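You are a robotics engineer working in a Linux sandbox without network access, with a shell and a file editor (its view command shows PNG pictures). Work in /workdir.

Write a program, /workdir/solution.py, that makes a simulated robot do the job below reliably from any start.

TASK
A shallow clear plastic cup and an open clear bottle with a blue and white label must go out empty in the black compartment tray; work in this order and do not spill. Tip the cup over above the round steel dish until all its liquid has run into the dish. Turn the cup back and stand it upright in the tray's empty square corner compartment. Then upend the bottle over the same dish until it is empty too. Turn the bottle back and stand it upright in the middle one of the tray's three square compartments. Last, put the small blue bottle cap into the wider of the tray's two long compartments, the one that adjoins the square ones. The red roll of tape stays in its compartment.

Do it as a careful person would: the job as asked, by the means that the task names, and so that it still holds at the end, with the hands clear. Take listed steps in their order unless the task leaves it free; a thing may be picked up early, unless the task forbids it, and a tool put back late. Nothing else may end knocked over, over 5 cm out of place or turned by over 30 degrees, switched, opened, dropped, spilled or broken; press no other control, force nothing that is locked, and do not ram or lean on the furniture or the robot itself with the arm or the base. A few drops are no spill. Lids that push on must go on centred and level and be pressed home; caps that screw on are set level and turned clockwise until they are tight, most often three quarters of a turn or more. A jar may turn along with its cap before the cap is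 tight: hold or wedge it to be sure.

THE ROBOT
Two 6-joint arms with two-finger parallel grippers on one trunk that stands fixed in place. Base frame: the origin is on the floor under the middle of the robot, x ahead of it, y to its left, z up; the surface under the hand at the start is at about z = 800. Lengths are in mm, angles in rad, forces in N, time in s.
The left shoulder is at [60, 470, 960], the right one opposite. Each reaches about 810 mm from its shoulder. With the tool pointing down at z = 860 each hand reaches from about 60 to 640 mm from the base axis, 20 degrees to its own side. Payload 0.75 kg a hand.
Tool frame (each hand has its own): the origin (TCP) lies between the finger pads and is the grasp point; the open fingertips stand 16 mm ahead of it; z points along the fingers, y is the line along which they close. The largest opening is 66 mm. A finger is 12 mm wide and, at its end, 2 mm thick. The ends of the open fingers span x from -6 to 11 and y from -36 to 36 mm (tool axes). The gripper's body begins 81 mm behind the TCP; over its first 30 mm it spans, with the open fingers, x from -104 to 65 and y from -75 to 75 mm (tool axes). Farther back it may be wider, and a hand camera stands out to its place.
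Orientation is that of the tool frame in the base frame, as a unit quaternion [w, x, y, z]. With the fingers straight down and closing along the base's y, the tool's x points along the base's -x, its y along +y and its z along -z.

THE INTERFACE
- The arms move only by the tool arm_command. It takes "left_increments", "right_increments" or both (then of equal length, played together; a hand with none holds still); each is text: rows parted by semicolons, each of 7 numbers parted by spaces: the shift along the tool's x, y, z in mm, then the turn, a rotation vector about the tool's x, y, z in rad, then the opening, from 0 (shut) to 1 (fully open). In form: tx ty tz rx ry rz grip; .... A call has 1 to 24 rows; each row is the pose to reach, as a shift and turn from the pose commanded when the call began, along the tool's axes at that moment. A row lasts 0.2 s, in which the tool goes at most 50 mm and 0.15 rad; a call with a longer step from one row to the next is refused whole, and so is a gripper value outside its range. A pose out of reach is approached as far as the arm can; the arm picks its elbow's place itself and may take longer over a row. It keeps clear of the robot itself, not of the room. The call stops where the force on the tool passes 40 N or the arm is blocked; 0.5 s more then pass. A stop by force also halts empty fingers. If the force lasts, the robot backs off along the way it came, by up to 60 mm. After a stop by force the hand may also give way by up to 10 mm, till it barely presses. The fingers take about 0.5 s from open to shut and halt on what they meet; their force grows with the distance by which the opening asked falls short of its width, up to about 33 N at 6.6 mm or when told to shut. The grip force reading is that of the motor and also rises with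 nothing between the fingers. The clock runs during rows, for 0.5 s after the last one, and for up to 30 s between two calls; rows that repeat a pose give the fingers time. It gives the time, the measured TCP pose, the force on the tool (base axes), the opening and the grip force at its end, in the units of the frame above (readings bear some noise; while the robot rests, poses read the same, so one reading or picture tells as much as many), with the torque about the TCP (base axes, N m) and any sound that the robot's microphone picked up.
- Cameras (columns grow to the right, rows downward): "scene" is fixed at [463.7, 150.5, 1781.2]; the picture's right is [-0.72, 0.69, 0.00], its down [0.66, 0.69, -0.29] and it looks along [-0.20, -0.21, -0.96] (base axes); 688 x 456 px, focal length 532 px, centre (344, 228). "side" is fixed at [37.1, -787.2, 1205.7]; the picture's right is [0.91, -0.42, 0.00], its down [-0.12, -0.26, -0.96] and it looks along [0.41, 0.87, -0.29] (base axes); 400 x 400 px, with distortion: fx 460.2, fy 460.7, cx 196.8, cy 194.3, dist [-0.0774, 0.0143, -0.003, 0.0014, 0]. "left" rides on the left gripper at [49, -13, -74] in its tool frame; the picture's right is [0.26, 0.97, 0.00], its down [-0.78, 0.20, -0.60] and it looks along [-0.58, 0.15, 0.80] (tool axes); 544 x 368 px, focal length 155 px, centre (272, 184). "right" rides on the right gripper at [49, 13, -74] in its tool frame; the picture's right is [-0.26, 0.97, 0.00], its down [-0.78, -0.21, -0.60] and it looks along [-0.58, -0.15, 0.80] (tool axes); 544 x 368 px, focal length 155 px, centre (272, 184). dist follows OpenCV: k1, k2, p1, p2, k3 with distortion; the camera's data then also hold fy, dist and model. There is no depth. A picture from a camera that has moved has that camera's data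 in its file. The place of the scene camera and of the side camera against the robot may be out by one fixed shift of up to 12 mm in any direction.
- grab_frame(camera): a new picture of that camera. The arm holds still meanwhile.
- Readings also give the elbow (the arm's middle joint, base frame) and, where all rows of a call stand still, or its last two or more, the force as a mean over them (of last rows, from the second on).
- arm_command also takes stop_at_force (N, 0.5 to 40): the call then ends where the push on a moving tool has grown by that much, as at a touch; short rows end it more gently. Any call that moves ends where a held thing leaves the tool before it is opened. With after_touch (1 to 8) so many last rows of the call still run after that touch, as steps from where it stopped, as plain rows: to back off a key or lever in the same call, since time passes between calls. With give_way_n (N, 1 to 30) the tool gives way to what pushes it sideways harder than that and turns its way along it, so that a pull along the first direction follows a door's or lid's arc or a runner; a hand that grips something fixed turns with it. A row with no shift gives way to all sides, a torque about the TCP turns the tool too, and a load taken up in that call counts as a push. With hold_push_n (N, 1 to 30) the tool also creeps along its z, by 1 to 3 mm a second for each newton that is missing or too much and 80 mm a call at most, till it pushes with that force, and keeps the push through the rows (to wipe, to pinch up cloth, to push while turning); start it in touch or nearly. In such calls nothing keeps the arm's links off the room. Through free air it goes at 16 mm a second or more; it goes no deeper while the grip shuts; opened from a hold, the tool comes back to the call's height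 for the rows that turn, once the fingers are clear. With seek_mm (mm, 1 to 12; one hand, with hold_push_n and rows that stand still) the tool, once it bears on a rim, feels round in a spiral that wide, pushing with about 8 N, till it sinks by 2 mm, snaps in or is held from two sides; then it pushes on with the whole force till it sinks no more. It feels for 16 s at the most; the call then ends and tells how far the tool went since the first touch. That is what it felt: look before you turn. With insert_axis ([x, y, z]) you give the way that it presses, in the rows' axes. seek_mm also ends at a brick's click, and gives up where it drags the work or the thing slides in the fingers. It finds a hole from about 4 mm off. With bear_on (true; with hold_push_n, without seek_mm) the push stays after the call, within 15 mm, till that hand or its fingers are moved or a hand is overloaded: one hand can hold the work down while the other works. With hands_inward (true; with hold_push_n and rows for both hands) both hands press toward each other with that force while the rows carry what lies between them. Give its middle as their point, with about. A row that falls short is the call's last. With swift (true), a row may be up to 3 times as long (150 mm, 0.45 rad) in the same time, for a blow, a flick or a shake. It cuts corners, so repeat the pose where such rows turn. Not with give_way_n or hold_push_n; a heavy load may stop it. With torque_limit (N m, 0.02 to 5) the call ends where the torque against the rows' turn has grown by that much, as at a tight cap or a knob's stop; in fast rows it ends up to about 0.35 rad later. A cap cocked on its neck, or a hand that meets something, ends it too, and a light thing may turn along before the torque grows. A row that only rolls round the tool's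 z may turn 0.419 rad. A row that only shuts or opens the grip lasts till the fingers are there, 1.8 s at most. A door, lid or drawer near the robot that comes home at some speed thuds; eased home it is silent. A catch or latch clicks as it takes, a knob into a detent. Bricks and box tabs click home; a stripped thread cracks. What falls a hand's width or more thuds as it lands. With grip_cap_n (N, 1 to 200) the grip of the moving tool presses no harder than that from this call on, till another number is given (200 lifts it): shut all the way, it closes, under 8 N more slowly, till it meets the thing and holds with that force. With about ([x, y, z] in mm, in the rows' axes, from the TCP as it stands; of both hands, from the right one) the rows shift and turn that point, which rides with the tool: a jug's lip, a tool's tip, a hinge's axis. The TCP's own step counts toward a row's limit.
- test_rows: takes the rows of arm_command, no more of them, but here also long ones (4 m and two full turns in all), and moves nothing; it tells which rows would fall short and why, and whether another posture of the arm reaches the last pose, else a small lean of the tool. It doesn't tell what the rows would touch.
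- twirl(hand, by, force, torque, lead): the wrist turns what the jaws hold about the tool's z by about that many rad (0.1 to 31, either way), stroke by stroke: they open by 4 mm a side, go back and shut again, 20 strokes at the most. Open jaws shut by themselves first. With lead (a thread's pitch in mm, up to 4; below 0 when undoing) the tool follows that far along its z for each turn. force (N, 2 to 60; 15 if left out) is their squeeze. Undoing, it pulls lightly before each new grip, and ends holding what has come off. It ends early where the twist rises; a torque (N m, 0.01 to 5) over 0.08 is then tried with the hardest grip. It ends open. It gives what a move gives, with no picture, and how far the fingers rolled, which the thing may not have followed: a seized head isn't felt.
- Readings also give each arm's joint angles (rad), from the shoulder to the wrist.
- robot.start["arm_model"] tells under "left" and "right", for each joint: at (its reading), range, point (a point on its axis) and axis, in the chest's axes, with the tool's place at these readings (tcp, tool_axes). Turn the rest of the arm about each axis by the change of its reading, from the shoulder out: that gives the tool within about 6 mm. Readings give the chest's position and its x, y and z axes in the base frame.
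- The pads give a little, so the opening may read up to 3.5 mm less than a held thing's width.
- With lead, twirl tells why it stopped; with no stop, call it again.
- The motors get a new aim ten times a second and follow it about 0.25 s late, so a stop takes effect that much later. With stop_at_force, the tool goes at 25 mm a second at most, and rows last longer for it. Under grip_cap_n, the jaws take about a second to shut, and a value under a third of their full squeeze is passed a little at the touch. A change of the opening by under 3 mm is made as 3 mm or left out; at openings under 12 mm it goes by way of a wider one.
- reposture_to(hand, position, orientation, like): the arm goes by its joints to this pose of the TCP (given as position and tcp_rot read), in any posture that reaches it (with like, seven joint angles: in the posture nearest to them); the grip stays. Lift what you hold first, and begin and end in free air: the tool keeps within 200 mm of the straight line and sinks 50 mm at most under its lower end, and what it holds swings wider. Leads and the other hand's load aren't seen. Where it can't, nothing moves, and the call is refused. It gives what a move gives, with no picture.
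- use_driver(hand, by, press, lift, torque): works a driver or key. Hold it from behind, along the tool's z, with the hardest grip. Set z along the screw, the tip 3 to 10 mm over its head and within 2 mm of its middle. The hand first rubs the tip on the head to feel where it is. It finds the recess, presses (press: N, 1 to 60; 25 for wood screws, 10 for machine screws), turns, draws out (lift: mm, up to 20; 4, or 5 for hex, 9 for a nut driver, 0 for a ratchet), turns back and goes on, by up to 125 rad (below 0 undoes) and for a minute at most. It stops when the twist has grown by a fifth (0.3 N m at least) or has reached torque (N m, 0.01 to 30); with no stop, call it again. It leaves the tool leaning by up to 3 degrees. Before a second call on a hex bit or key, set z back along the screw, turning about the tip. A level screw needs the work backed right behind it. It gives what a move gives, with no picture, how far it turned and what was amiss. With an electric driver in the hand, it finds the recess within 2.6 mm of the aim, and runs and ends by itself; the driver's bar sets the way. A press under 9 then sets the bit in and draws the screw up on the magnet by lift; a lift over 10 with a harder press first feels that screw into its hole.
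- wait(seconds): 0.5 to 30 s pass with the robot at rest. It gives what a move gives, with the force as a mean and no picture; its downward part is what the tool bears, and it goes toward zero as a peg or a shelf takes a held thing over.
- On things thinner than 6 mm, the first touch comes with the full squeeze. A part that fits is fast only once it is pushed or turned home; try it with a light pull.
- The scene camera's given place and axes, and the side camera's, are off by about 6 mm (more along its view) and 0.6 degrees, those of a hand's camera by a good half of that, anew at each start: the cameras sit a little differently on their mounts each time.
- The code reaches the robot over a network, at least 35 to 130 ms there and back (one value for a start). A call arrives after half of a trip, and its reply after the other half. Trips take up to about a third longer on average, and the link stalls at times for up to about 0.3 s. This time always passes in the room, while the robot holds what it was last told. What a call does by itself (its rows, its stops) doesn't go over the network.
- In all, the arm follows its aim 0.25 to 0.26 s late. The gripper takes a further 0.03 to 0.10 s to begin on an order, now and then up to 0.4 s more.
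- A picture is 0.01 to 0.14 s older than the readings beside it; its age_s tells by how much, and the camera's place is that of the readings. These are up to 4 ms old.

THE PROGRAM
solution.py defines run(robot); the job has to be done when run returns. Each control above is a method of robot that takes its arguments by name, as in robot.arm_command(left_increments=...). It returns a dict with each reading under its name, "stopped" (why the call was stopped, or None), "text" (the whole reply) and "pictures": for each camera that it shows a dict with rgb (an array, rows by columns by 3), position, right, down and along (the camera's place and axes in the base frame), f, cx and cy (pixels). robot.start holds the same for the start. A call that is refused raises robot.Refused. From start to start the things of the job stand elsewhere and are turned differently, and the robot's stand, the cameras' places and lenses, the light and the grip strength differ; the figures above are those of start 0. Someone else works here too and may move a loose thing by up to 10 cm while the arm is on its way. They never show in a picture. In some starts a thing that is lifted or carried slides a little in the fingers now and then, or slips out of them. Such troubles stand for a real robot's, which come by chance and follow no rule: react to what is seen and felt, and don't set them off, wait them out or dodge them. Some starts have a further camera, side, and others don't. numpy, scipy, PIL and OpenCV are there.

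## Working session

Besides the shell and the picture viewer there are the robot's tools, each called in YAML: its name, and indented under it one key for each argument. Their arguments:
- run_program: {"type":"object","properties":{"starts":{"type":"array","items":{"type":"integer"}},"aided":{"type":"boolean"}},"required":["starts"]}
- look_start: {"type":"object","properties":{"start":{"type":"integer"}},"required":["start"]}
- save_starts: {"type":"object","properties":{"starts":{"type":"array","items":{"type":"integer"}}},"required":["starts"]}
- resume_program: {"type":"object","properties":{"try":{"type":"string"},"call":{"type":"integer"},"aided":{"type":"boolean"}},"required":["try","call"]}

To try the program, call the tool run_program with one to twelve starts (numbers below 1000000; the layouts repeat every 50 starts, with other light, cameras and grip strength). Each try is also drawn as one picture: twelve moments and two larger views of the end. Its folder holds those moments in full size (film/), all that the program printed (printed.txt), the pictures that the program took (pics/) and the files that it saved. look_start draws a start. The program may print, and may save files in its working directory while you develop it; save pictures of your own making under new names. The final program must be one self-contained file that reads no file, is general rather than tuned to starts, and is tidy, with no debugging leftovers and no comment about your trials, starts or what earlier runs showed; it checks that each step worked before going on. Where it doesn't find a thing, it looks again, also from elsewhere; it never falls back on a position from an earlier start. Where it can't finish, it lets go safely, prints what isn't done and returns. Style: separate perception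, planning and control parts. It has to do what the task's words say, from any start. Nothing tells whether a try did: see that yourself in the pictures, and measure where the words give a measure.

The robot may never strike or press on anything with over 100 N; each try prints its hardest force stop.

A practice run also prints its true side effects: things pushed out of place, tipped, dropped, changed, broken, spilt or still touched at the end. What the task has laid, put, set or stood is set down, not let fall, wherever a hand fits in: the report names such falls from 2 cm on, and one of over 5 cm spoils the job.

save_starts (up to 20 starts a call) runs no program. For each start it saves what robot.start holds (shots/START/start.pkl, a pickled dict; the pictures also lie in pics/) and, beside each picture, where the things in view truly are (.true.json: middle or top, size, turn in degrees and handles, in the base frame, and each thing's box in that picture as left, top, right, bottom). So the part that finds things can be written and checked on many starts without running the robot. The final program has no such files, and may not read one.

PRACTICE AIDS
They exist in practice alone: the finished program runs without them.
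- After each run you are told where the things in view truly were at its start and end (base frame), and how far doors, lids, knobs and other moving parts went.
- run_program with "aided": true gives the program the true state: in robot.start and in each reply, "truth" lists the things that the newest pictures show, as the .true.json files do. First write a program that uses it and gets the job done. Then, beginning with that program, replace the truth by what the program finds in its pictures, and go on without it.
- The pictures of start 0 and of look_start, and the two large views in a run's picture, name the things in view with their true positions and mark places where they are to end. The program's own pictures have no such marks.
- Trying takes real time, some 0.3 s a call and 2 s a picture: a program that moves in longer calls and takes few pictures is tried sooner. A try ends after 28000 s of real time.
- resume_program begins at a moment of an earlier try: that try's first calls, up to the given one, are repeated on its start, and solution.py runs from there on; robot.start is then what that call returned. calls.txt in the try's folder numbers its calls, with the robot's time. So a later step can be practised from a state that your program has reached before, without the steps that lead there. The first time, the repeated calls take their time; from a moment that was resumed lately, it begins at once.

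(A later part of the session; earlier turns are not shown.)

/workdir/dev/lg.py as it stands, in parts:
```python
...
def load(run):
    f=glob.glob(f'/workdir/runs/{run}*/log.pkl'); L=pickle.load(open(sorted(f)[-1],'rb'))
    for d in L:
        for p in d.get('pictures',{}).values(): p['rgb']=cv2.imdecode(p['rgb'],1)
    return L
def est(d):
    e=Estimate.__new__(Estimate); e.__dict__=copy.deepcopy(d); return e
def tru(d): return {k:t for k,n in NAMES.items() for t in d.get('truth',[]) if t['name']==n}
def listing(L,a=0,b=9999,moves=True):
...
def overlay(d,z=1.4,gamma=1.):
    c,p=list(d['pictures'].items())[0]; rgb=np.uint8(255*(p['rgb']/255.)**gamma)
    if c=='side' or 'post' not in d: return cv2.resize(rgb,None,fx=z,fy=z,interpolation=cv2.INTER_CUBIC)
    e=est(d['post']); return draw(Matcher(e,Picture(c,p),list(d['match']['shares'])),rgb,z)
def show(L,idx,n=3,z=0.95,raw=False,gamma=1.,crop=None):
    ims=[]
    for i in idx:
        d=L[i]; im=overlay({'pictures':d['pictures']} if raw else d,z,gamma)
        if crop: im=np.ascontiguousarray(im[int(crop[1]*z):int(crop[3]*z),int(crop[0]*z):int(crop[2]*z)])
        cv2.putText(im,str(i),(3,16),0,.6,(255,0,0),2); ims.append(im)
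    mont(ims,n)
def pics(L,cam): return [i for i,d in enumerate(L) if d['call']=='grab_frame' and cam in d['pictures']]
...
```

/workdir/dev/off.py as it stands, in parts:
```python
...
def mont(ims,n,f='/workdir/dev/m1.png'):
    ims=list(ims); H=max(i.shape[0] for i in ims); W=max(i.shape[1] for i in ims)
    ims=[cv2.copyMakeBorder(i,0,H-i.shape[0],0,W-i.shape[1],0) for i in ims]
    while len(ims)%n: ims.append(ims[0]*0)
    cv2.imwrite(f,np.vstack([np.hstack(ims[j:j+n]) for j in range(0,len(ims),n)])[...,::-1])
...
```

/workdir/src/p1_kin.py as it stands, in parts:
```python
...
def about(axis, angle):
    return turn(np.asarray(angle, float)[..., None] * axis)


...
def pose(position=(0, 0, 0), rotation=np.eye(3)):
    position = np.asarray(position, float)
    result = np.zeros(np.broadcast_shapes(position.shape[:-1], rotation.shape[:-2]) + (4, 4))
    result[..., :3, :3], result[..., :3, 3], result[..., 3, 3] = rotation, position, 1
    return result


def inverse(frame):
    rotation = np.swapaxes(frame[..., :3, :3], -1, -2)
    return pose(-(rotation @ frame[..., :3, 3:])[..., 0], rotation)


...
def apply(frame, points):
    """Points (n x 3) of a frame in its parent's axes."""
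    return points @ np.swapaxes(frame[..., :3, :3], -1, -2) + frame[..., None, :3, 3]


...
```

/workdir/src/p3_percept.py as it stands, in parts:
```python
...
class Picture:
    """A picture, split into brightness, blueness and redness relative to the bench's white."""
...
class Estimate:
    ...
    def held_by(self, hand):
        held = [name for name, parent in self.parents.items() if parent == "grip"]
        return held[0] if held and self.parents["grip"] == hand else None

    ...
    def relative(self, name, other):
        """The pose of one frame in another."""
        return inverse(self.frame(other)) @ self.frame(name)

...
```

run_program:
  starts: [0,1,3]
  aided: true

```text
start 0: the program ran to its end; ended at 324 s after 179 calls; force stops 0; side effects: none; picture: runs/008_start0/film.png
truly, at the start (base frame, mm): clear scrap cup middle [460.0, 190.0, 816.0], turned 163.0 degrees; steel dish middle [386.0, -34.0, 818.0], turned -81.0 degrees; tray top [347.0, -156.0, 804.0], turned -90.0 degrees; alcohol bottle middle [390.0, 66.0, 874.0], turned 11.0 degrees; tray top [347.0, -230.0, 804.0], turned -90.0 degrees; lid middle [490.0, 10.0, 808.0], turned -90.0 degrees; tray top [406.0, -230.0, 804.0], turned -90.0 degrees; parts tray middle [385.0, -230.0, 817.0], turned -90.0 degrees; insulating tape middle [347.0, -304.0, 813.0], turned -90.0 degrees; flight battery middle [585.0, 50.0, 814.0], turned -90.0 degrees; blue battery plug middle [585.0, -79.0, 804.0], turned 0.0 degrees; red lead of the blue battery middle [596.0, -25.0, 804.0]; black lead of the blue battery middle [606.0, -25.0, 803.0]
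truly, at the end (base frame, mm): clear scrap cup middle [354.0, -164.0, 824.0], turned 154.0 degrees; steel dish middle [386.0, -34.0, 818.0], turned -81.0 degrees; tray top [357.0, -164.0, 804.0], turned -92.0 degrees; alcohol bottle middle [362.0, -235.0, 878.0], turned 9.0 degrees; tray top [355.0, -238.0, 804.0], turned -92.0 degrees; lid middle [412.0, -315.0, 812.0], turned -135.0 degrees; tray top [414.0, -240.0, 804.0], turned -92.0 degrees; stubby screwdriver middle [460.0, 570.0, 816.0], turned -110.0 degrees; insulating tape middle [352.0, -312.0, 813.0], turned -92.0 degrees; tail tricopter motor middle [627.0, -533.0, 866.0], turned to -0.0 degrees (shut 0.0, open 360.0); circuit board middle [565.0, 480.0, 804.0], turned -90.0 degrees; throttle stick middle [614.0, 353.0, 849.0], turned to -26.0 degrees (shut -26.0, open 26.0); parts tray middle [393.0, -239.0, 817.0], turned -92.0 degrees; clockwise spare propeller middle [390.0, -710.0, 803.0], turned -78.0 degrees; anticlockwise spare propeller middle [330.0, -710.0, 803.0], turned -96.0 degrees; flight battery middle [490.0, -710.0, 814.0], turned -90.0 degrees
truly, parts that move: tail tricopter motor turns from 0 (shut) to 360 (open) degrees: -0 at the start, -0 to -0 on the way, -0 at the end; throttle stick turns from -26 (shut) to 26 (open) degrees: -26 at the start, -26 to -26 on the way, -26 at the end; arming switch slides from 0 (shut) to 10 (open) mm: 0 at the start, 0 to 0 on the way, 0 at the end; pitch stick turns from -26 (shut) to 26 (open) degrees: 0 at the start, 0 to 0 on the way, 0 at the end; radio power switch slides from 0 (shut) to 10 (open) mm: 0 at the start, 0 to 0 on the way, 0 at the end; right tricopter motor turns from 0 (shut) to 360 (open) degrees: -0 at the start,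 -0 to -0 on the way, -0 at the end; front left motor turns from 0 (shut) to 360 (open) degrees: -0 at the start, -0 to -0 on the way, -0 at the end; flight camera turns from 0 (shut) to 50 (open) degrees: 17 at the start, 17 to 17 on the way, 17 at the end
cap: the cap isn't where it was
cap: the cap isn't where it was
Done.

start 1: the program ran to its end; ended at 397 s after 166 calls; force stops 0; side effects: none; picture: runs/008_start1/film.png
truly, at the start (base frame, mm): clear scrap cup middle [274.0, 277.0, 816.0], turned 163.0 degrees; steel dish middle [281.0, 27.0, 818.0], turned 59.0 degrees; tray top [297.0, -156.0, 804.0], turned -90.0 degrees; alcohol bottle middle [458.0, 152.0, 874.0], turned -136.0 degrees; tray top [297.0, -230.0, 804.0], turned -90.0 degrees; lid middle [440.0, 10.0, 808.0], turned -90.0 degrees; tray top [356.0, -230.0, 804.0], turned -90.0 degrees; parts tray middle [335.0, -230.0, 817.0], turned -90.0 degrees; insulating tape middle [297.0, -304.0, 813.0], turned -90.0 degrees; flight battery middle [535.0, 50.0, 814.0], turned -90.0 degrees; arming switch middle [529.0, 270.0, 840.0], slid to 0.0 (shut 0.0, open 10.0); red lead of the blue battery middle [546.0, -25.0, 804.0]; pitch stick middle [573.0, 267.0, 851.0], turned to 0.0 degrees (shut -26.0, open 26.0); blue battery plug middle [535.0, -79.0, 804.0], turned 0.0 degrees; black lead of the blue battery middle [556.0, -25.0, 803.0]; beeper switch middle [529.0, 360.0, 840.0], slid to 0.0 (shut 0.0, open 10.0)
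truly, at the end (base frame, mm): clear scrap cup middle [301.0, -156.0, 822.0], turned -78.0 degrees; steel dish middle [281.0, 27.0, 818.0], turned 59.0 degrees; tray top [302.0, -158.0, 804.0], turned -91.0 degrees; alcohol bottle middle [458.0, 152.0, 874.0], turned -136.0 degrees; tray top [301.0, -232.0, 804.0], turned -91.0 degrees; lid middle [440.0, 10.0, 808.0], turned -90.0 degrees; tray top [360.0, -233.0, 804.0], turned -91.0 degrees; stubby screwdriver middle [410.0, 570.0, 816.0], turned -110.0 degrees; tail tricopter motor middle [577.0, -533.0, 866.0], turned to -0.0 degrees (shut 0.0, open 360.0); beeper switch middle [529.0, 360.0, 840.0], slid to 0.0 (shut 0.0, open 10.0); marker pen middle [280.0, 610.0, 809.0], turned -80.0 degrees; circuit board middle [515.0, 480.0, 804.0], turned -90.0 degrees; insulating tape middle [300.0, -306.0, 813.0], turned -91.0 degrees; throttle stick middle [564.0, 353.0, 849.0], turned to -26.0 degrees (shut -26.0, open 26.0); arming switch middle [529.0, 270.0, 840.0], slid to 0.0 (shut 0.0, open 10.0); radio power switch middle [577.0, 315.0, 840.0], slid to 0.0 (shut 0.0, open 10.0)
truly, parts that move: arming switch slides from 0 (shut) to 10 (open) mm: 0 at the start, 0 to 0 on the way, 0 at the end; pitch stick turns from -26 (shut) to 26 (open) degrees: 0 at the start, 0 to 0 on the way, 0 at the end; beeper switch slides from 0 (shut) to 10 (open) mm: 0 at the start, 0 to 0 on the way, 0 at the end; tail tricopter motor turns from 0 (shut) to 360 (open) degrees: -0 at the start, -0 to -0 on the way, -0 at the end; throttle stick turns from -26 (shut) to 26 (open) degrees: -26 at the start, -26 to -26 on the way, -26 at the end; radio power switch slides from 0 (shut) to 10 (open) mm: 0 at the start, 0 to 0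 on the way, 0 at the end; right tricopter motor turns from 0 (shut) to 360 (open) degrees: -0 at the start, -0 to -0 on the way, -0 at the end
cup: the cup isn't where it was
cup: the cup isn't to be seen
cup: the cup isn't to be seen
cup: the cup isn't to be seen
cup: the cup isn't to be seen
cup: the cup isn't to be seen
Not done: cup

start 3: the program ran to its end; ended at 311 s after 167 calls; force stops 0; side effects: alcohol/cap is still touched; picture: runs/008_start3/film.png
truly, at the start (base frame, mm): clear scrap cup middle [356.0, 360.0, 816.0], turned 4.0 degrees; steel dish middle [329.0, 136.0, 818.0], turned 159.0 degrees; tray top [347.0, -56.0, 804.0], turned -90.0 degrees; alcohol bottle middle [516.0, 207.0, 874.0], turned 139.0 degrees; tray top [347.0, -130.0, 804.0], turned -90.0 degrees; lid middle [490.0, 110.0, 808.0], turned -90.0 degrees; tray top [406.0, -130.0, 804.0], turned -90.0 degrees; parts tray middle [385.0, -130.0, 817.0], turned -90.0 degrees; insulating tape middle [347.0, -204.0, 813.0], turned -90.0 degrees; flight battery middle [585.0, 150.0, 814.0], turned -90.0 degrees; blue battery plug middle [585.0, 21.0, 804.0], turned 0.0 degrees; red lead of the blue battery middle [596.0, 75.0, 804.0]; black lead of the blue battery middle [606.0, 75.0, 803.0]
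truly, at the end (base frame, mm): clear scrap cup middle [349.0, -57.0, 826.0], turned -136.0 degrees; steel dish middle [329.0, 136.0, 818.0], turned 159.0 degrees; tray top [351.0, -58.0, 804.0], turned -91.0 degrees; alcohol bottle middle [350.0, -131.0, 878.0], turned 104.0 degrees; tray top [349.0, -132.0, 804.0], turned -91.0 degrees; lid middle [475.0, 478.0, 1126.0], turned -52.0 degrees; tray top [409.0, -133.0, 804.0], turned -91.0 degrees; pitch stick middle [623.0, 367.0, 851.0], turned to 0.0 degrees (shut -26.0, open 26.0); clockwise spare propeller middle [390.0, -610.0, 803.0], turned -78.0 degrees; anticlockwise spare propeller middle [330.0, -610.0, 803.0], turned -96.0 degrees; flight battery middle [490.0, -610.0, 814.0], turned -90.0 degrees; radio transmitter middle [619.0, 410.0, 818.0], turned -90.0 degrees; tail tricopter motor middle [627.0, -433.0, 866.0], turned to -0.0 degrees (shut 0.0, open 360.0); circuit board middle [565.0, 580.0, 804.0], turned -90.0 degrees; stubby screwdriver middle [460.0, 670.0, 816.0], turned -110.0 degrees; flight battery middle [590.0, -610.0, 814.0], turned -90.0 degrees
truly, parts that move: tail tricopter motor turns from 0 (shut) to 360 (open) degrees: -0 at the start, -0 to -0 on the way, -0 at the end; pitch stick turns from -26 (shut) to 26 (open) degrees: 0 at the start, 0 to 0 on the way, 0 at the end; throttle stick turns from -26 (shut) to 26 (open) degrees: -26 at the start, -26 to -26 on the way, -26 at the end; beeper switch slides from 0 (shut) to 10 (open) mm: 0 at the start, 0 to 0 on the way, 0 at the end; right tricopter motor turns from 0 (shut) to 360 (open) degrees: -0 at the start, -0 to -0 on the way, -0 at the end; flight camera turns from 0 (shut) to 50 (open) degrees: 17 at the start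, 17 to 17 on the way, 17 at the end; arming switch slides from 0 (shut) to 10 (open) mm: 0 at the start, 0 to 0 on the way, 0 at the end; radio power switch slides from 0 (shut) to 10 (open) mm: 0 at the start, 0 to 0 on the way, 0 at the end
cap: the cap can't be set down as it is held
cap: the cap can't be set down as it is held
cap: the cap can't be set down as it is held
cap: the cap can't be set down as it is held
cap: the cap can't be set down as it is held
cap: the cap can't be set down as it is held
cap: the cap can't be set down as it is held
Not done: cap
```

```bash
cd /workdir/dev; export OMP_NUM_THREADS=1 OPENBLAS_NUM_THREADS=1; cat > tl.py <<'EOF'
from lg import *
def track(L,a=0,b=9999):
    """changes of true poses of tray/dish and notes"""
    last={}
    for i,d in enumerate(L):
        if not a<=i<=b: continue
        if d['call']=='note' and not d['text'].startswith(('amiss','search')): print(i,'##',d['text'][:110])
        if d.get('stopped'): print(i,'STOP',d['stopped'])
        for k,t in tru(d).items():
            c=np.array(t['centre'])
            if k in('tray','dish') or (c[2]<835 and k!='bottle') or (c[2]<884 and k=='bottle'):
                if k in last and np.abs(c-last[k]).max()>=2 and (k in('tray','dish') or np.abs(c-last[k]).max()>12): print(i,'   ',k,c-last[k],'->',c,'tilt',t.get('tilt'))
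                if k not in last or np.abs(c-last[k]).max()>=2: last[k]=c
if __name__=='__main__':
    for r in sys.argv[1:]: print('==',r); track(load(r))
EOF
python tl.py 008_start0 008_start1 008_start3
```

```text
== 008_start0
11 ## errand cup left 38.59 None
25 ## gripped cup 5.1
33 ## pour cup 4.33 103.12
39 ## tilt 103.02
54     tray [ 3. -4.  0.] -> [ 388. -234.  817.] tilt 0
57     tray [ 1. -2.  0.] -> [ 389. -236.  817.] tilt 0
58     tray [ 3. -4.  0.] -> [ 392. -240.  817.] tilt 0
61     cup [-105. -357.    4.] -> [ 353. -165.  825.] tilt 10
72 ## errand bottle right 23.0 None
90 ## gripped bottle 51.3
97 ## pour bottle 2.89 138.13
105 ## tilt 138.83
118     bottle [ -30. -301.    6.] -> [ 360. -235.  880.] tilt 1
133 ## errand cap right 67.0 None
148 ## TROUBLE the cap isn't where it was
159 ## errand cap right 67.0 None
174 ## gripped cap 26.4
184 ## TROUBLE the cap isn't where it was
198     cap [ -75. -325.   22.] -> [ 415. -315.  830.] tilt 22
199     cap [  0.   0. -14.] -> [ 415. -315.  816.] tilt 22
== 008_start1
11 ## errand cup left 52.64 None
17 ## TROUBLE the cup isn't where it was
29 ## errand cup left 59.83 None
47 ## gripped cup 3.6
54 ## pour cup 0.91 115.13
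60 ## tilt 114.53
71     cup [  21. -433.   17.] -> [ 295. -156.  833.] tilt 1
75     tray [ 3. -4.  0.] -> [ 338. -234.  817.] tilt 0
78     tray [1. 2. 0.] -> [ 339. -232.  817.] tilt 0
113 ## TROUBLE the cup isn't to be seen
146 ## TROUBLE the cup isn't to be seen
176 ## TROUBLE the cup isn't to be seen
207 ## TROUBLE the cup isn't to be seen
238 ## TROUBLE the cup isn't to be seen
== 008_start3
11 ## errand cup left 59.83 None
24 ## gripped cup 2.8
33 ## pour cup 1.38 115.17
39 ## tilt 114.28
52     tray [ 2. -2.  0.] -> [ 387. -132.  817.] tilt 0
53     cup [  -5. -413.   13.] -> [353. -55. 831.] tilt 2
56     tray [ 2. -1.  0.] -> [ 389. -133.  817.] tilt 0
59     tray [-2.  0.  0.] -> [ 387. -133.  817.] tilt 0
70 ## errand bottle left 23.0 None
87 ## gripped bottle 51.8
95 ## pour bottle 2.89 138.06
103 ## tilt 138.49
118     bottle [-167. -338.    5.] -> [ 349. -131.  879.] tilt 1
133 ## errand cap left 60.0 [530.   -10.   798.76]
148 ## gripped cap 26.5
152 ## TROUBLE the cap can't be set down as it is held
159 ## TROUBLE the cap can't be set down as it is held
165 ## TROUBLE the cap can't be set down as it is held
171 ## TROUBLE the cap can't be set down as it is held
177 ## TROUBLE the cap can't be set down as it is held
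183 ## TROUBLE the cap can't be set down as it is held
189 ## TROUBLE the cap can't be set down as it is held
```

View /workdir/runs/008_start0/film.png

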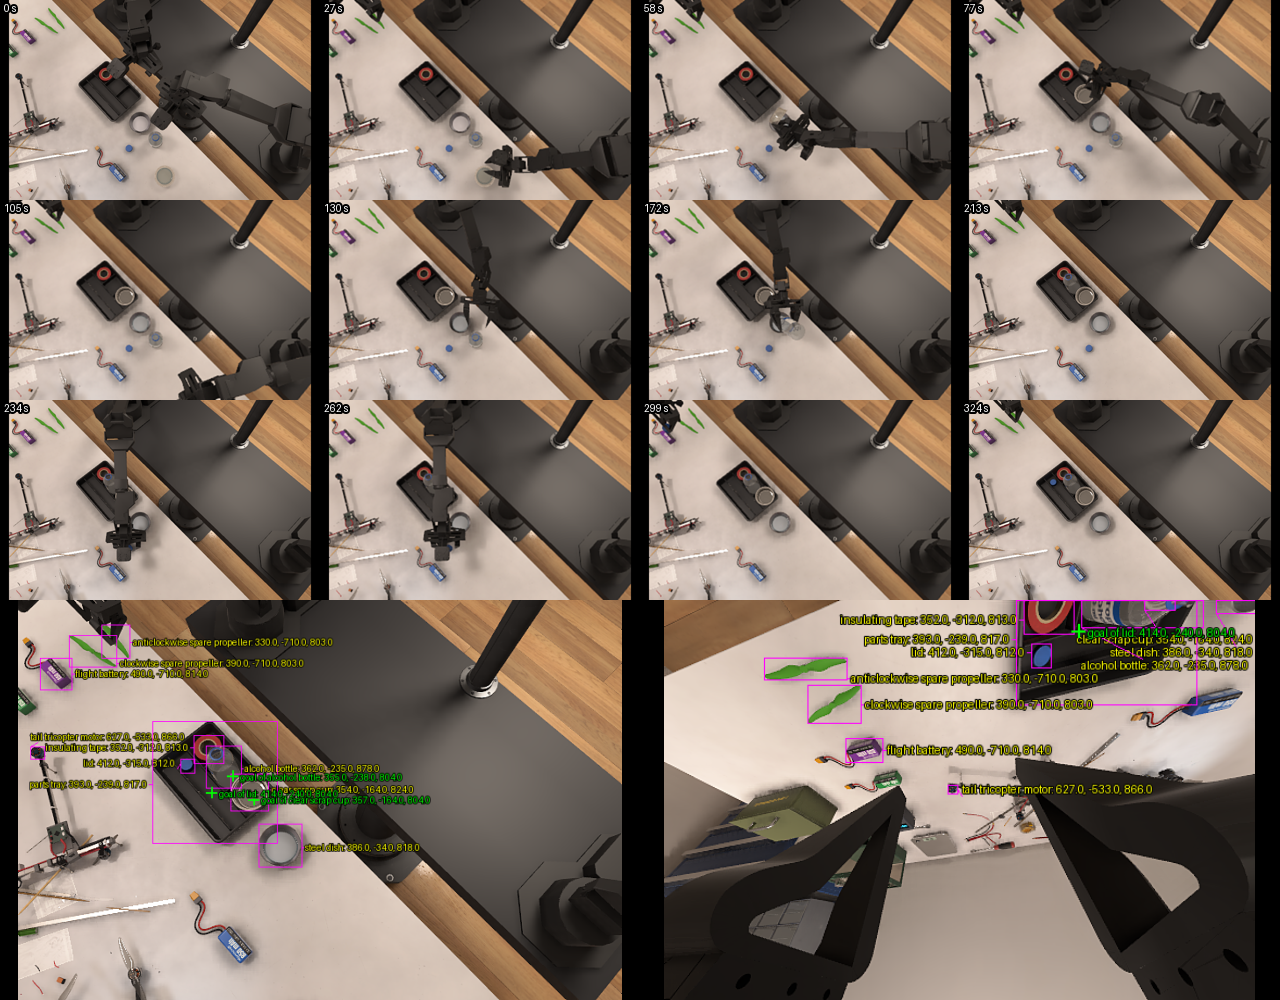

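```bash
cd /workdir/dev; export OMP_NUM_THREADS=1 OPENBLAS_NUM_THREADS=1; cat > c1.py <<'EOF'
from lg import *
ims=[]
for r,a,b in (('008_start0',45,70),('008_start1',66,88),('008_start3',45,68)):
    L=load(r); print(r)
    for i in range(a,b):
        d=L[i]; T=tru(d)
        if d['call']=='grab_frame' and 'cup' in T and 'tray' in T and 'side' not in d['pictures']:
            tr=pose([*T['tray']['centre'][:2],800],about(Z,np.radians(T['tray']['yaw']+90)))
            s=f"{i} {list(d['pictures'])[0]} true {apply(inverse(tr),np.array([T['cup']['centre']]))[0]} tilt {T['cup']['tilt']} {T['cup']['foot_top_z']}"
            if 'post' in d:
                e=est(d['post']); f=e.relative('cup','tray'); t=e.relative('left','tray'); s+=f" est {apply(f,np.array([[0,0,16.]]))[0]} ax {f[:2,2]} tcp {t[:3,3]} z {t[:3,2]}"
            print(s)
    if r=='008_start0':
        ix=[i for i in pics(L,'left') if a<i<b]; print(ix); show(L,ix[:6],3,1.5,gamma=.55,crop=(130,20,490,300))
EOF
python c1.py
```

```text
008_start0
45 left true [-37.  75.  68.] tilt 2 [850.0, 885.0] est [-47.04  75.25  67.39] ax [-0.05  0.02] tcp [-75.5   55.27  81.96] z [ 0.5  -0.52 -0.69]
50 left true [-28.  75.  67.] tilt 1 [850.0, 884.0] est [-33.4   75.7   65.65] ax [ 0.01 -0.02] tcp [-60.73  54.89  81.37] z [ 0.46 -0.51 -0.73]
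53 left true [-35.  75.  57.] tilt 1 [840.0, 874.0] est [-45.59  81.51  55.85] ax [-0.   -0.01] tcp [-73.84  62.15  71.67] z [ 0.46 -0.52 -0.72]
59 left true [-34.46  69.84  44.  ] tilt 7 [821.0, 867.0]
63 left true [-40.59  73.63  25.  ] tilt 9 [800.0, 850.0]
66 left true [-40.63  74.63  24.  ] tilt 7 [801.0, 847.0] est [-40.04  71.75  19.07] ax [0.06 0.01] tcp [-78.14  44.32 122.64] z [ 0.5  -0.54 -0.68]
[50, 53, 59, 63, 66]
008_start1
66 left true [-40.  75.  67.] tilt 2 [849.0, 885.0] est [-40.04  75.34  65.58] ax [-0.03  0.  ] tcp [-18.17 104.06  79.17] z [ 0.25 -0.45 -0.86]
68 left true [-39.  75.  69.] tilt 2 [851.0, 887.0] est [-38.44  75.38  67.72] ax [ 0.01 -0.01] tcp [-15.93 104.09  80.82] z [ 0.22 -0.45 -0.87]
70 left true [-39.  74.  58.] tilt 2 [840.0, 876.0] est [-39.38  75.36  58.55] ax [0.03 0.02] tcp [-16.21 103.11  70.19] z [ 0.22 -0.45 -0.86]
76 left true [-40.  73.  33.] tilt 3 [814.0, 852.0]
80 left true [-41.29  73.29  33.  ] tilt 4 [813.0, 852.0]
83 left true [-39.34  76.33  22.  ] tilt 2 [804.0, 840.0] est [-37.19  72.51  14.44] ax [-0.01 -0.03] tcp [-11.   111.22 117.51] z [ 0.3  -0.43 -0.85]
008_start3
45 left true [-36.  76.  65.] tilt 4 [846.0, 885.0] est [-44.06  76.1   66.79] ax [-0.02  0.01] tcp [-72.3   54.25  79.91] z [ 0.47 -0.19 -0.86]
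49 left true [-31.  76.  65.] tilt 3 [847.0, 884.0] est [-36.89  75.69  66.67] ax [-0.01 -0.01] tcp [-65.12  54.32  79.99] z [ 0.45 -0.19 -0.87]
51 left true [-33.  77.  53.] tilt 2 [835.0, 872.0] est [-40.58  76.3   54.69] ax [-0.   -0.02] tcp [-68.93  55.32  68.41] z [ 0.44 -0.2  -0.88]
57 left true [-36.34  76.38  30.  ] tilt 3 [811.0, 849.0]
61 left true [-36.34  76.38  30.  ] tilt 2 [812.0, 849.0]
64 left true [-39.29  73.33  30.  ] tilt 15 [804.0, 856.0] est [-36.54  72.44  16.6 ] ax [0.04 0.02] tcp [-80.63  47.62 113.75] z [ 0.45 -0.23 -0.86]
```

View /workdir/dev/m1.png

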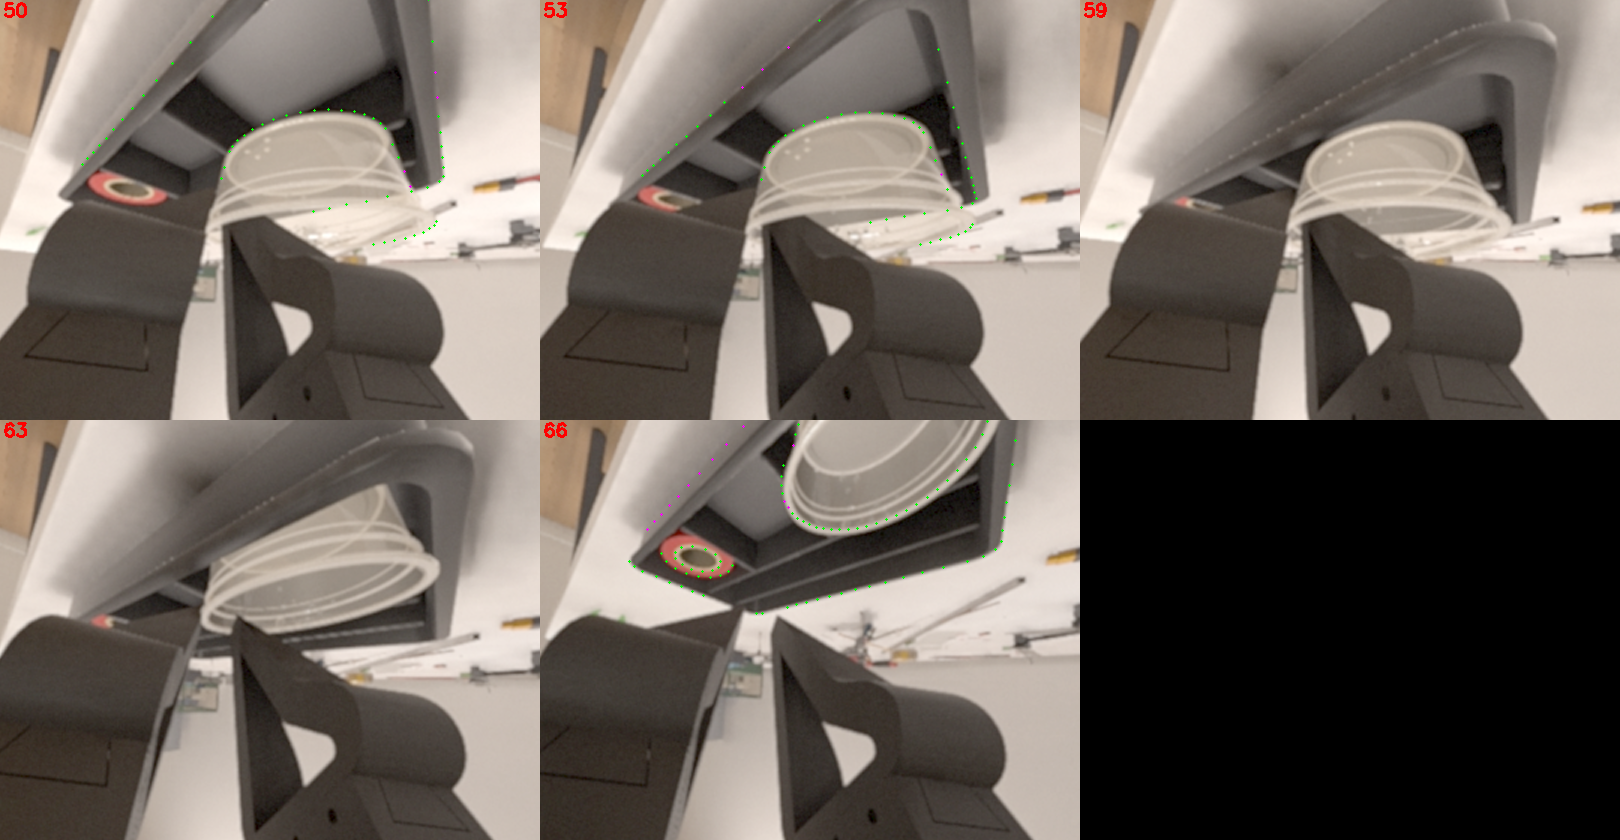

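```bash
cd /workdir/dev; export OMP_NUM_THREADS=1 OPENBLAS_NUM_THREADS=1; python -c "
from lg import *
L=load('008_start1'); listing(L,64,90); print(pics(L,'side'))
for i in range(71,80):
    if 'left_position' in L[i]: print(i,L[i]['left_position'],L[i]['left_wrist_force'],tru(L[i]).get('cup',{}).get('centre'),tru(L[i]).get('tray',{}).get('centre'))
ims=[overlay(L[i],1.5,.5)[30:450,195:735] for i in (70,76,80,83)]
ims+=[overlay(L[i],3,.6)[350:770,500:1040] for i in pics(L,'side')[:1]]
ims+=[overlay(L[i],4,.6)[450:870,700:1240] for i in [j for j in pics(L,'scene') if j>83][:1]]
mont(ims,3)
"
```

```text
64 left  tray 0.90/29[0 0 1] cup 0.91/32[2 0 1] bottle 0.47/17[ 3 -1 0] dish 0.71/31[ 3 -3 0] 
65   t132 l [ 1.   0.5 -2.9] [ 0 -6  2  9 -1 -5] F25 g3.6
66 left  tray 0.97/30[ 0 -1 1] cup 0.91/32[ 0 0 -1] cap 1.00/16[ 2 -1 0] 
67   t134 l [ 1.3 -0.3  0.6] [ 1 -2  5  5 -2 -3] F27 g3.6
68 left  tray 0.97/30[ 0 -1 1] cup 0.88/32[ 1 -1 -1] cap 0.94/16[ 1 -1 0] 
69   t136 l [-0.2 -0.8  0.6] [ 0 -3  7 -5 -6 -2] F8 g3.6
70 left  tray 1.00/30[ 0 -1 1] cup 0.88/32[0 1 1] cap 1.00/16[ 1 -1 0] 
71   t138 l [ 0.4 -0.  -1.6] [ 2 -4  3 -6  0 13] F25 g3.6
72   t140 l [-1.5 -1.8  4.8] [-4  7  0  3  2 -5] F29 g3.6
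73   t141 l [-2.1  0.8  0.2] [ -2   7 -13  -3   7   1] F9 g3.6
74   t142 l [-1.1  1.2  0.2] [  0   7 -13  -4   7   2] F11 g3.6
75   t144 l [ 2.6 -5.  12.6] [ 0 10 14  4  3  3] F24 g3.6
78   t145 l [ 1.3 -0.9  2.2] [ 2 -2 11 -3 -8  5] F12 g13.5
82   t150 l [ 1.8 -1.5  4.7] [  2  -3  20  -3 -12   3] F8 g13.5
83 left  tray 0.97/32[ 0 -1 1] cup 0.82/40[ 2 -5 -7] cap 1.00/16[ 1 -1 1] 
85   t158 l [ 3.5  0.6 -3.2] [ -1 -16   5   5   1  -3] F14 g13.5
87 scene  tray 0.97/62 bottle 0.95/57[ 2 -2 0] cap 1.00/16[ 1 -1 1] dish 0.68/56[ 2 -1 1] 
88 ## search cup scene 0.387815 [ 310.8 -313.2]
89 ## amiss cup 0.54/48
90   t165 l [ 0.3  0.6 -1.4] [ 1  0 -4  2  4  1] F18 g66.0
[77, 81]
71 [319.5, -120.2, 843.0] [-8.2, 23.6, 1.7] [295.0, -156.0, 833.0] [335.0, -230.0, 817.0]
72 [318.2, -121.1, 847.9] [11.5, -26.7, -5.0] [294.0, -157.0, 838.0] [335.0, -230.0, 817.0]
73 [317.9, -119.0, 844.0] [-5.0, 7.0, 1.5] [294.0, -155.0, 834.0] [335.0, -230.0, 817.0]
74 [318.3, -119.0, 844.0] [-4.2, 9.7, 2.1] [294.0, -155.0, 834.0] [335.0, -230.0, 817.0]
75 [322.1, -125.1, 842.1] [-7.2, 21.2, 7.9] [298.0, -161.0, 833.0] [338.0, -234.0, 817.0]
78 [322.1, -127.7, 843.3] [-4.5, 10.8, 4.1] [299.0, -159.0, 832.0] [339.0, -232.0, 817.0]
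79 [322.8, -128.4, 845.5] [-2.4, 9.2, -3.0] [299.0, -159.0, 833.0] [339.0, -233.0, 817.0]
```

View /workdir/dev/m1.png

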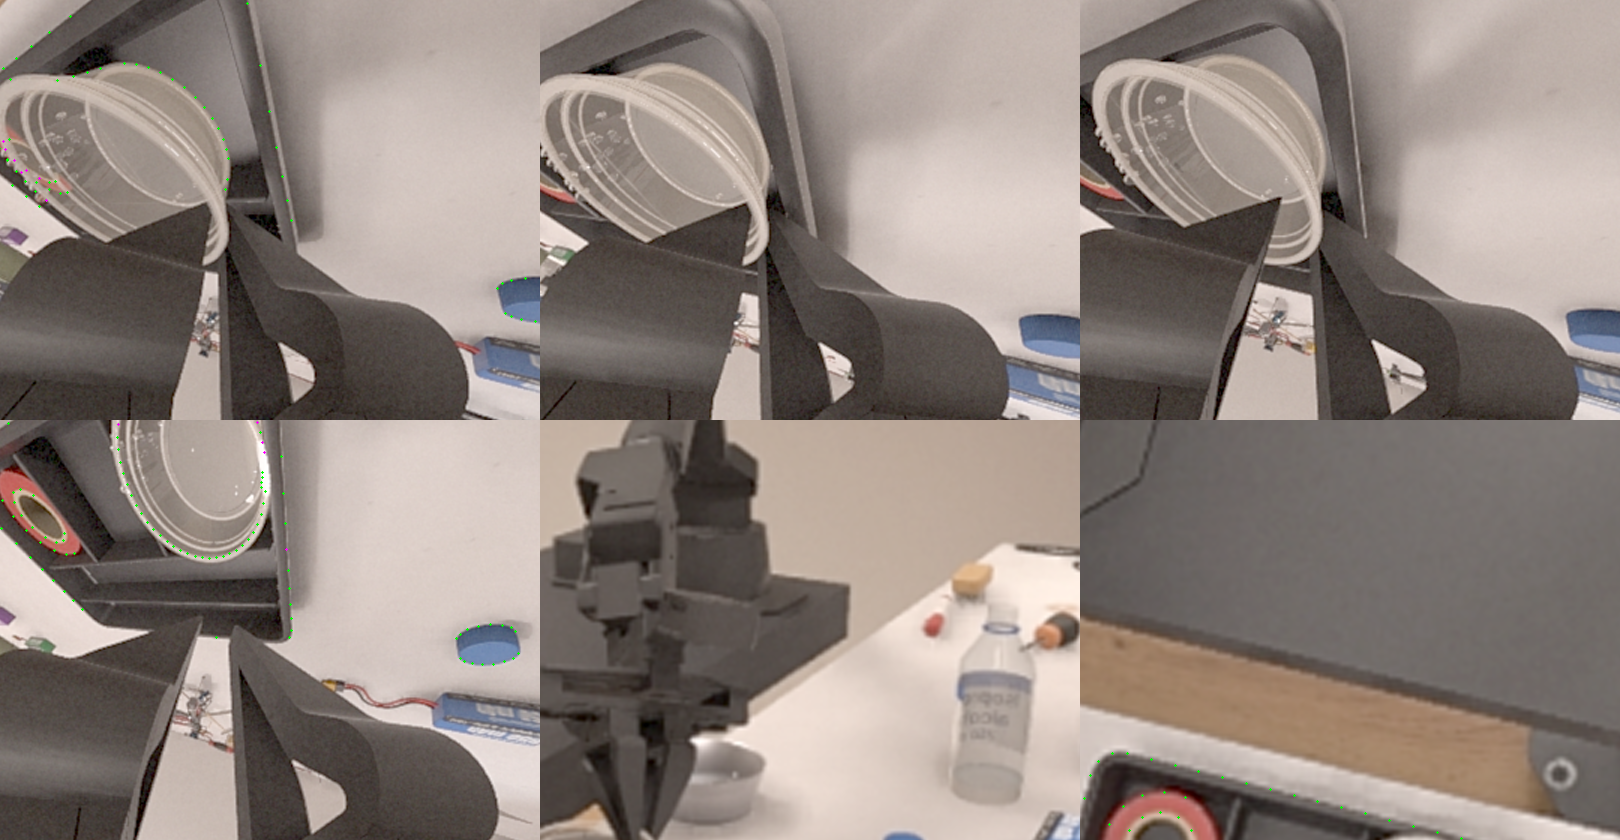

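```bash
cd /workdir/dev; export OMP_NUM_THREADS=1 OPENBLAS_NUM_THREADS=1; cat > c2.py <<'EOF'
from lg import *
ims=[]
for r in ('007','008_start0','008_start1','008_start3'):
    L=load(r); last=-99
    for i,d in enumerate(L):
        if 'post' in d and 'scene' not in d['pictures']:
            c=list(d['pictures'])[0]; e=est(d['post'])
            if e.held_by(c) and 'tray' in e.bases:
                p=e.relative(e.held_by(c),'tray')[:3,3]
                if abs(p[0])<60 and abs(p[1])<100 and p[2]<46 and i>last+15:
                    last=i; P=Picture(c,d['pictures'][c]); g=np.log(P.channels[0]+.04); g=np.uint8(np.clip((g-np.log(.05))/(np.log(1.2)-np.log(.05)),0,1)*255)
                    im=np.dstack([g]*3)[:260].copy(); cv2.putText(im,f'{r[-1]} {i}',(3,16),0,.6,(255,0,0),2); ims.append(im)
                    if r=='008_start0' and i<60: print(np.round(P.channels[0][60,150:260:3],2))
mont(ims,3)
EOF
python c2.py
```

```text
[0.59 0.59 0.61 0.63 0.63 0.26 0.22 0.21 0.33 0.52 0.53 0.78 0.95 0.95 1.   1.26 1.24 1.21 1.19 1.14 1.06 0.95 0.86 0.8  0.77 0.73 0.71 0.7  0.67 0.64 0.6  0.56 0.52 0.48 0.45 0.42 0.39]
```

View /workdir/dev/m1.png

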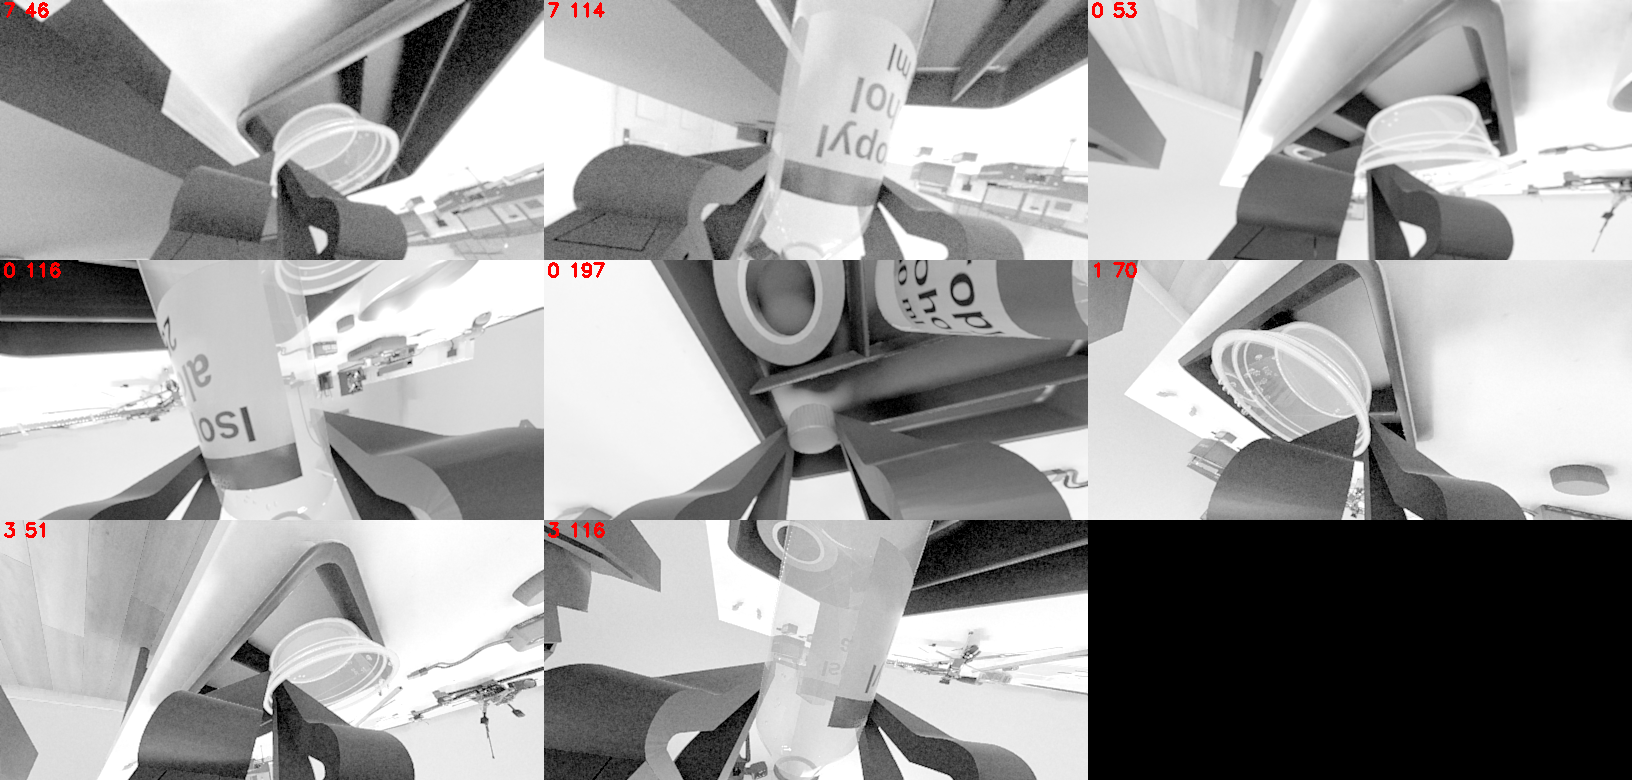

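```bash
cd /workdir/dev; export OMP_NUM_THREADS=1 OPENBLAS_NUM_THREADS=1; python -c "
from lg import *
L=load('008_start0'); listing(L,134,148,False); listing(L,172,202,False)
M=load('008_start1'); listing(M,11,17,False)
ix=[i for i in pics(L,'right') if 140<i<148][-1:]+[i for i in pics(L,'right') if 170<i<184][-3:]+[197]
ims=[overlay(L[i],2,.7)[100:520,300:840] for i in ix]+[overlay(M[[i for i in pics(M,'left') if i>11][0]],1,.7)]
print(ix); mont(ims,3)
"
```

```text
136 right  cap 1.00/16[-1 -5 0] 0.83
141 right  cap 1.00/16[-1 -5 0] 0.92
143 right  cap 0.94/16[-1 -4 0] 0.89
145 right  dish 0.50/4[-2 -4 1] 0.97
146 ## amiss cap 0.56/16
147 scene  tray 0.97/40[-4 -3 0] cup 0.18/11[-8 -2 -4] bottle 0.67/36[-6 -1 -4] cap 0.25/4[-2 -4 0] dish 0.89/28[-1 -4 1] 
148 ## TROUBLE the cap isn't where it was
174 ## gripped cap 26.4
175 right  dish 0.25/4[-2 -4 1] 
176 ## amiss cap 0.50/10
178 right  cap 0.60/10[-2 -4 -2] 
181 right  tray 0.96/28[-4 -3 0] bottle 0.00/1[-7 -2 -5] dish 0.73/11[-1 -4 0] 
182 ## amiss cup 0.39/18 cap 0.45/11
183 scene  tray 0.87/52[-4 -3 0] cup 0.57/56[-8 -3 -4] bottle 0.42/78[-6 -2 -6] dish 0.75/56[-2 -4 0] 
184 ## TROUBLE the cap isn't where it was
186 scene  tray 0.87/52[-4 -3 0] cup 0.64/56[-8 -3 -4] bottle 0.44/78[-7 -2 -7] dish 0.73/56[-2 -4 0] 
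191 scene  tray 0.87/62[-4 -3 0] cup 0.57/56[-8 -3 -4] bottle 0.46/78[-7 -2 -7] cap 0.67/6[-8 -4 0] dish 0.73/56[-2 -4 0] 
193 right  tray 1.00/16[-4 -3 0] bottle 0.31/16[-7 -2 -6] cap 0.70/10[-6 -4 1] 
195 right  tray 1.00/14[-5 -3 0] bottle 0.23/13[-7 -2 -6] cap 0.60/10[-7 -3 1] 
197 right  tray 1.00/12[-5 -3 0] bottle 0.36/11[-7 -2 -6] cap 0.60/10[-7 -3 1] 
11 ## errand cup left 52.64 None
14 left  tray 0.00/2 dish 0.78/9[-18 -6  0] 0.56
15 ## amiss cup 0.49/41
16 scene  tray 1.00/62 cup 0.00/11[-31 -6  0] bottle 0.77/57[-19 -6  0] cap 1.00/16[-18 -5  0] dish 0.82/56[-17 -6  0] 
17 ## TROUBLE the cup isn't where it was
[145, 175, 178, 181, 197]
```

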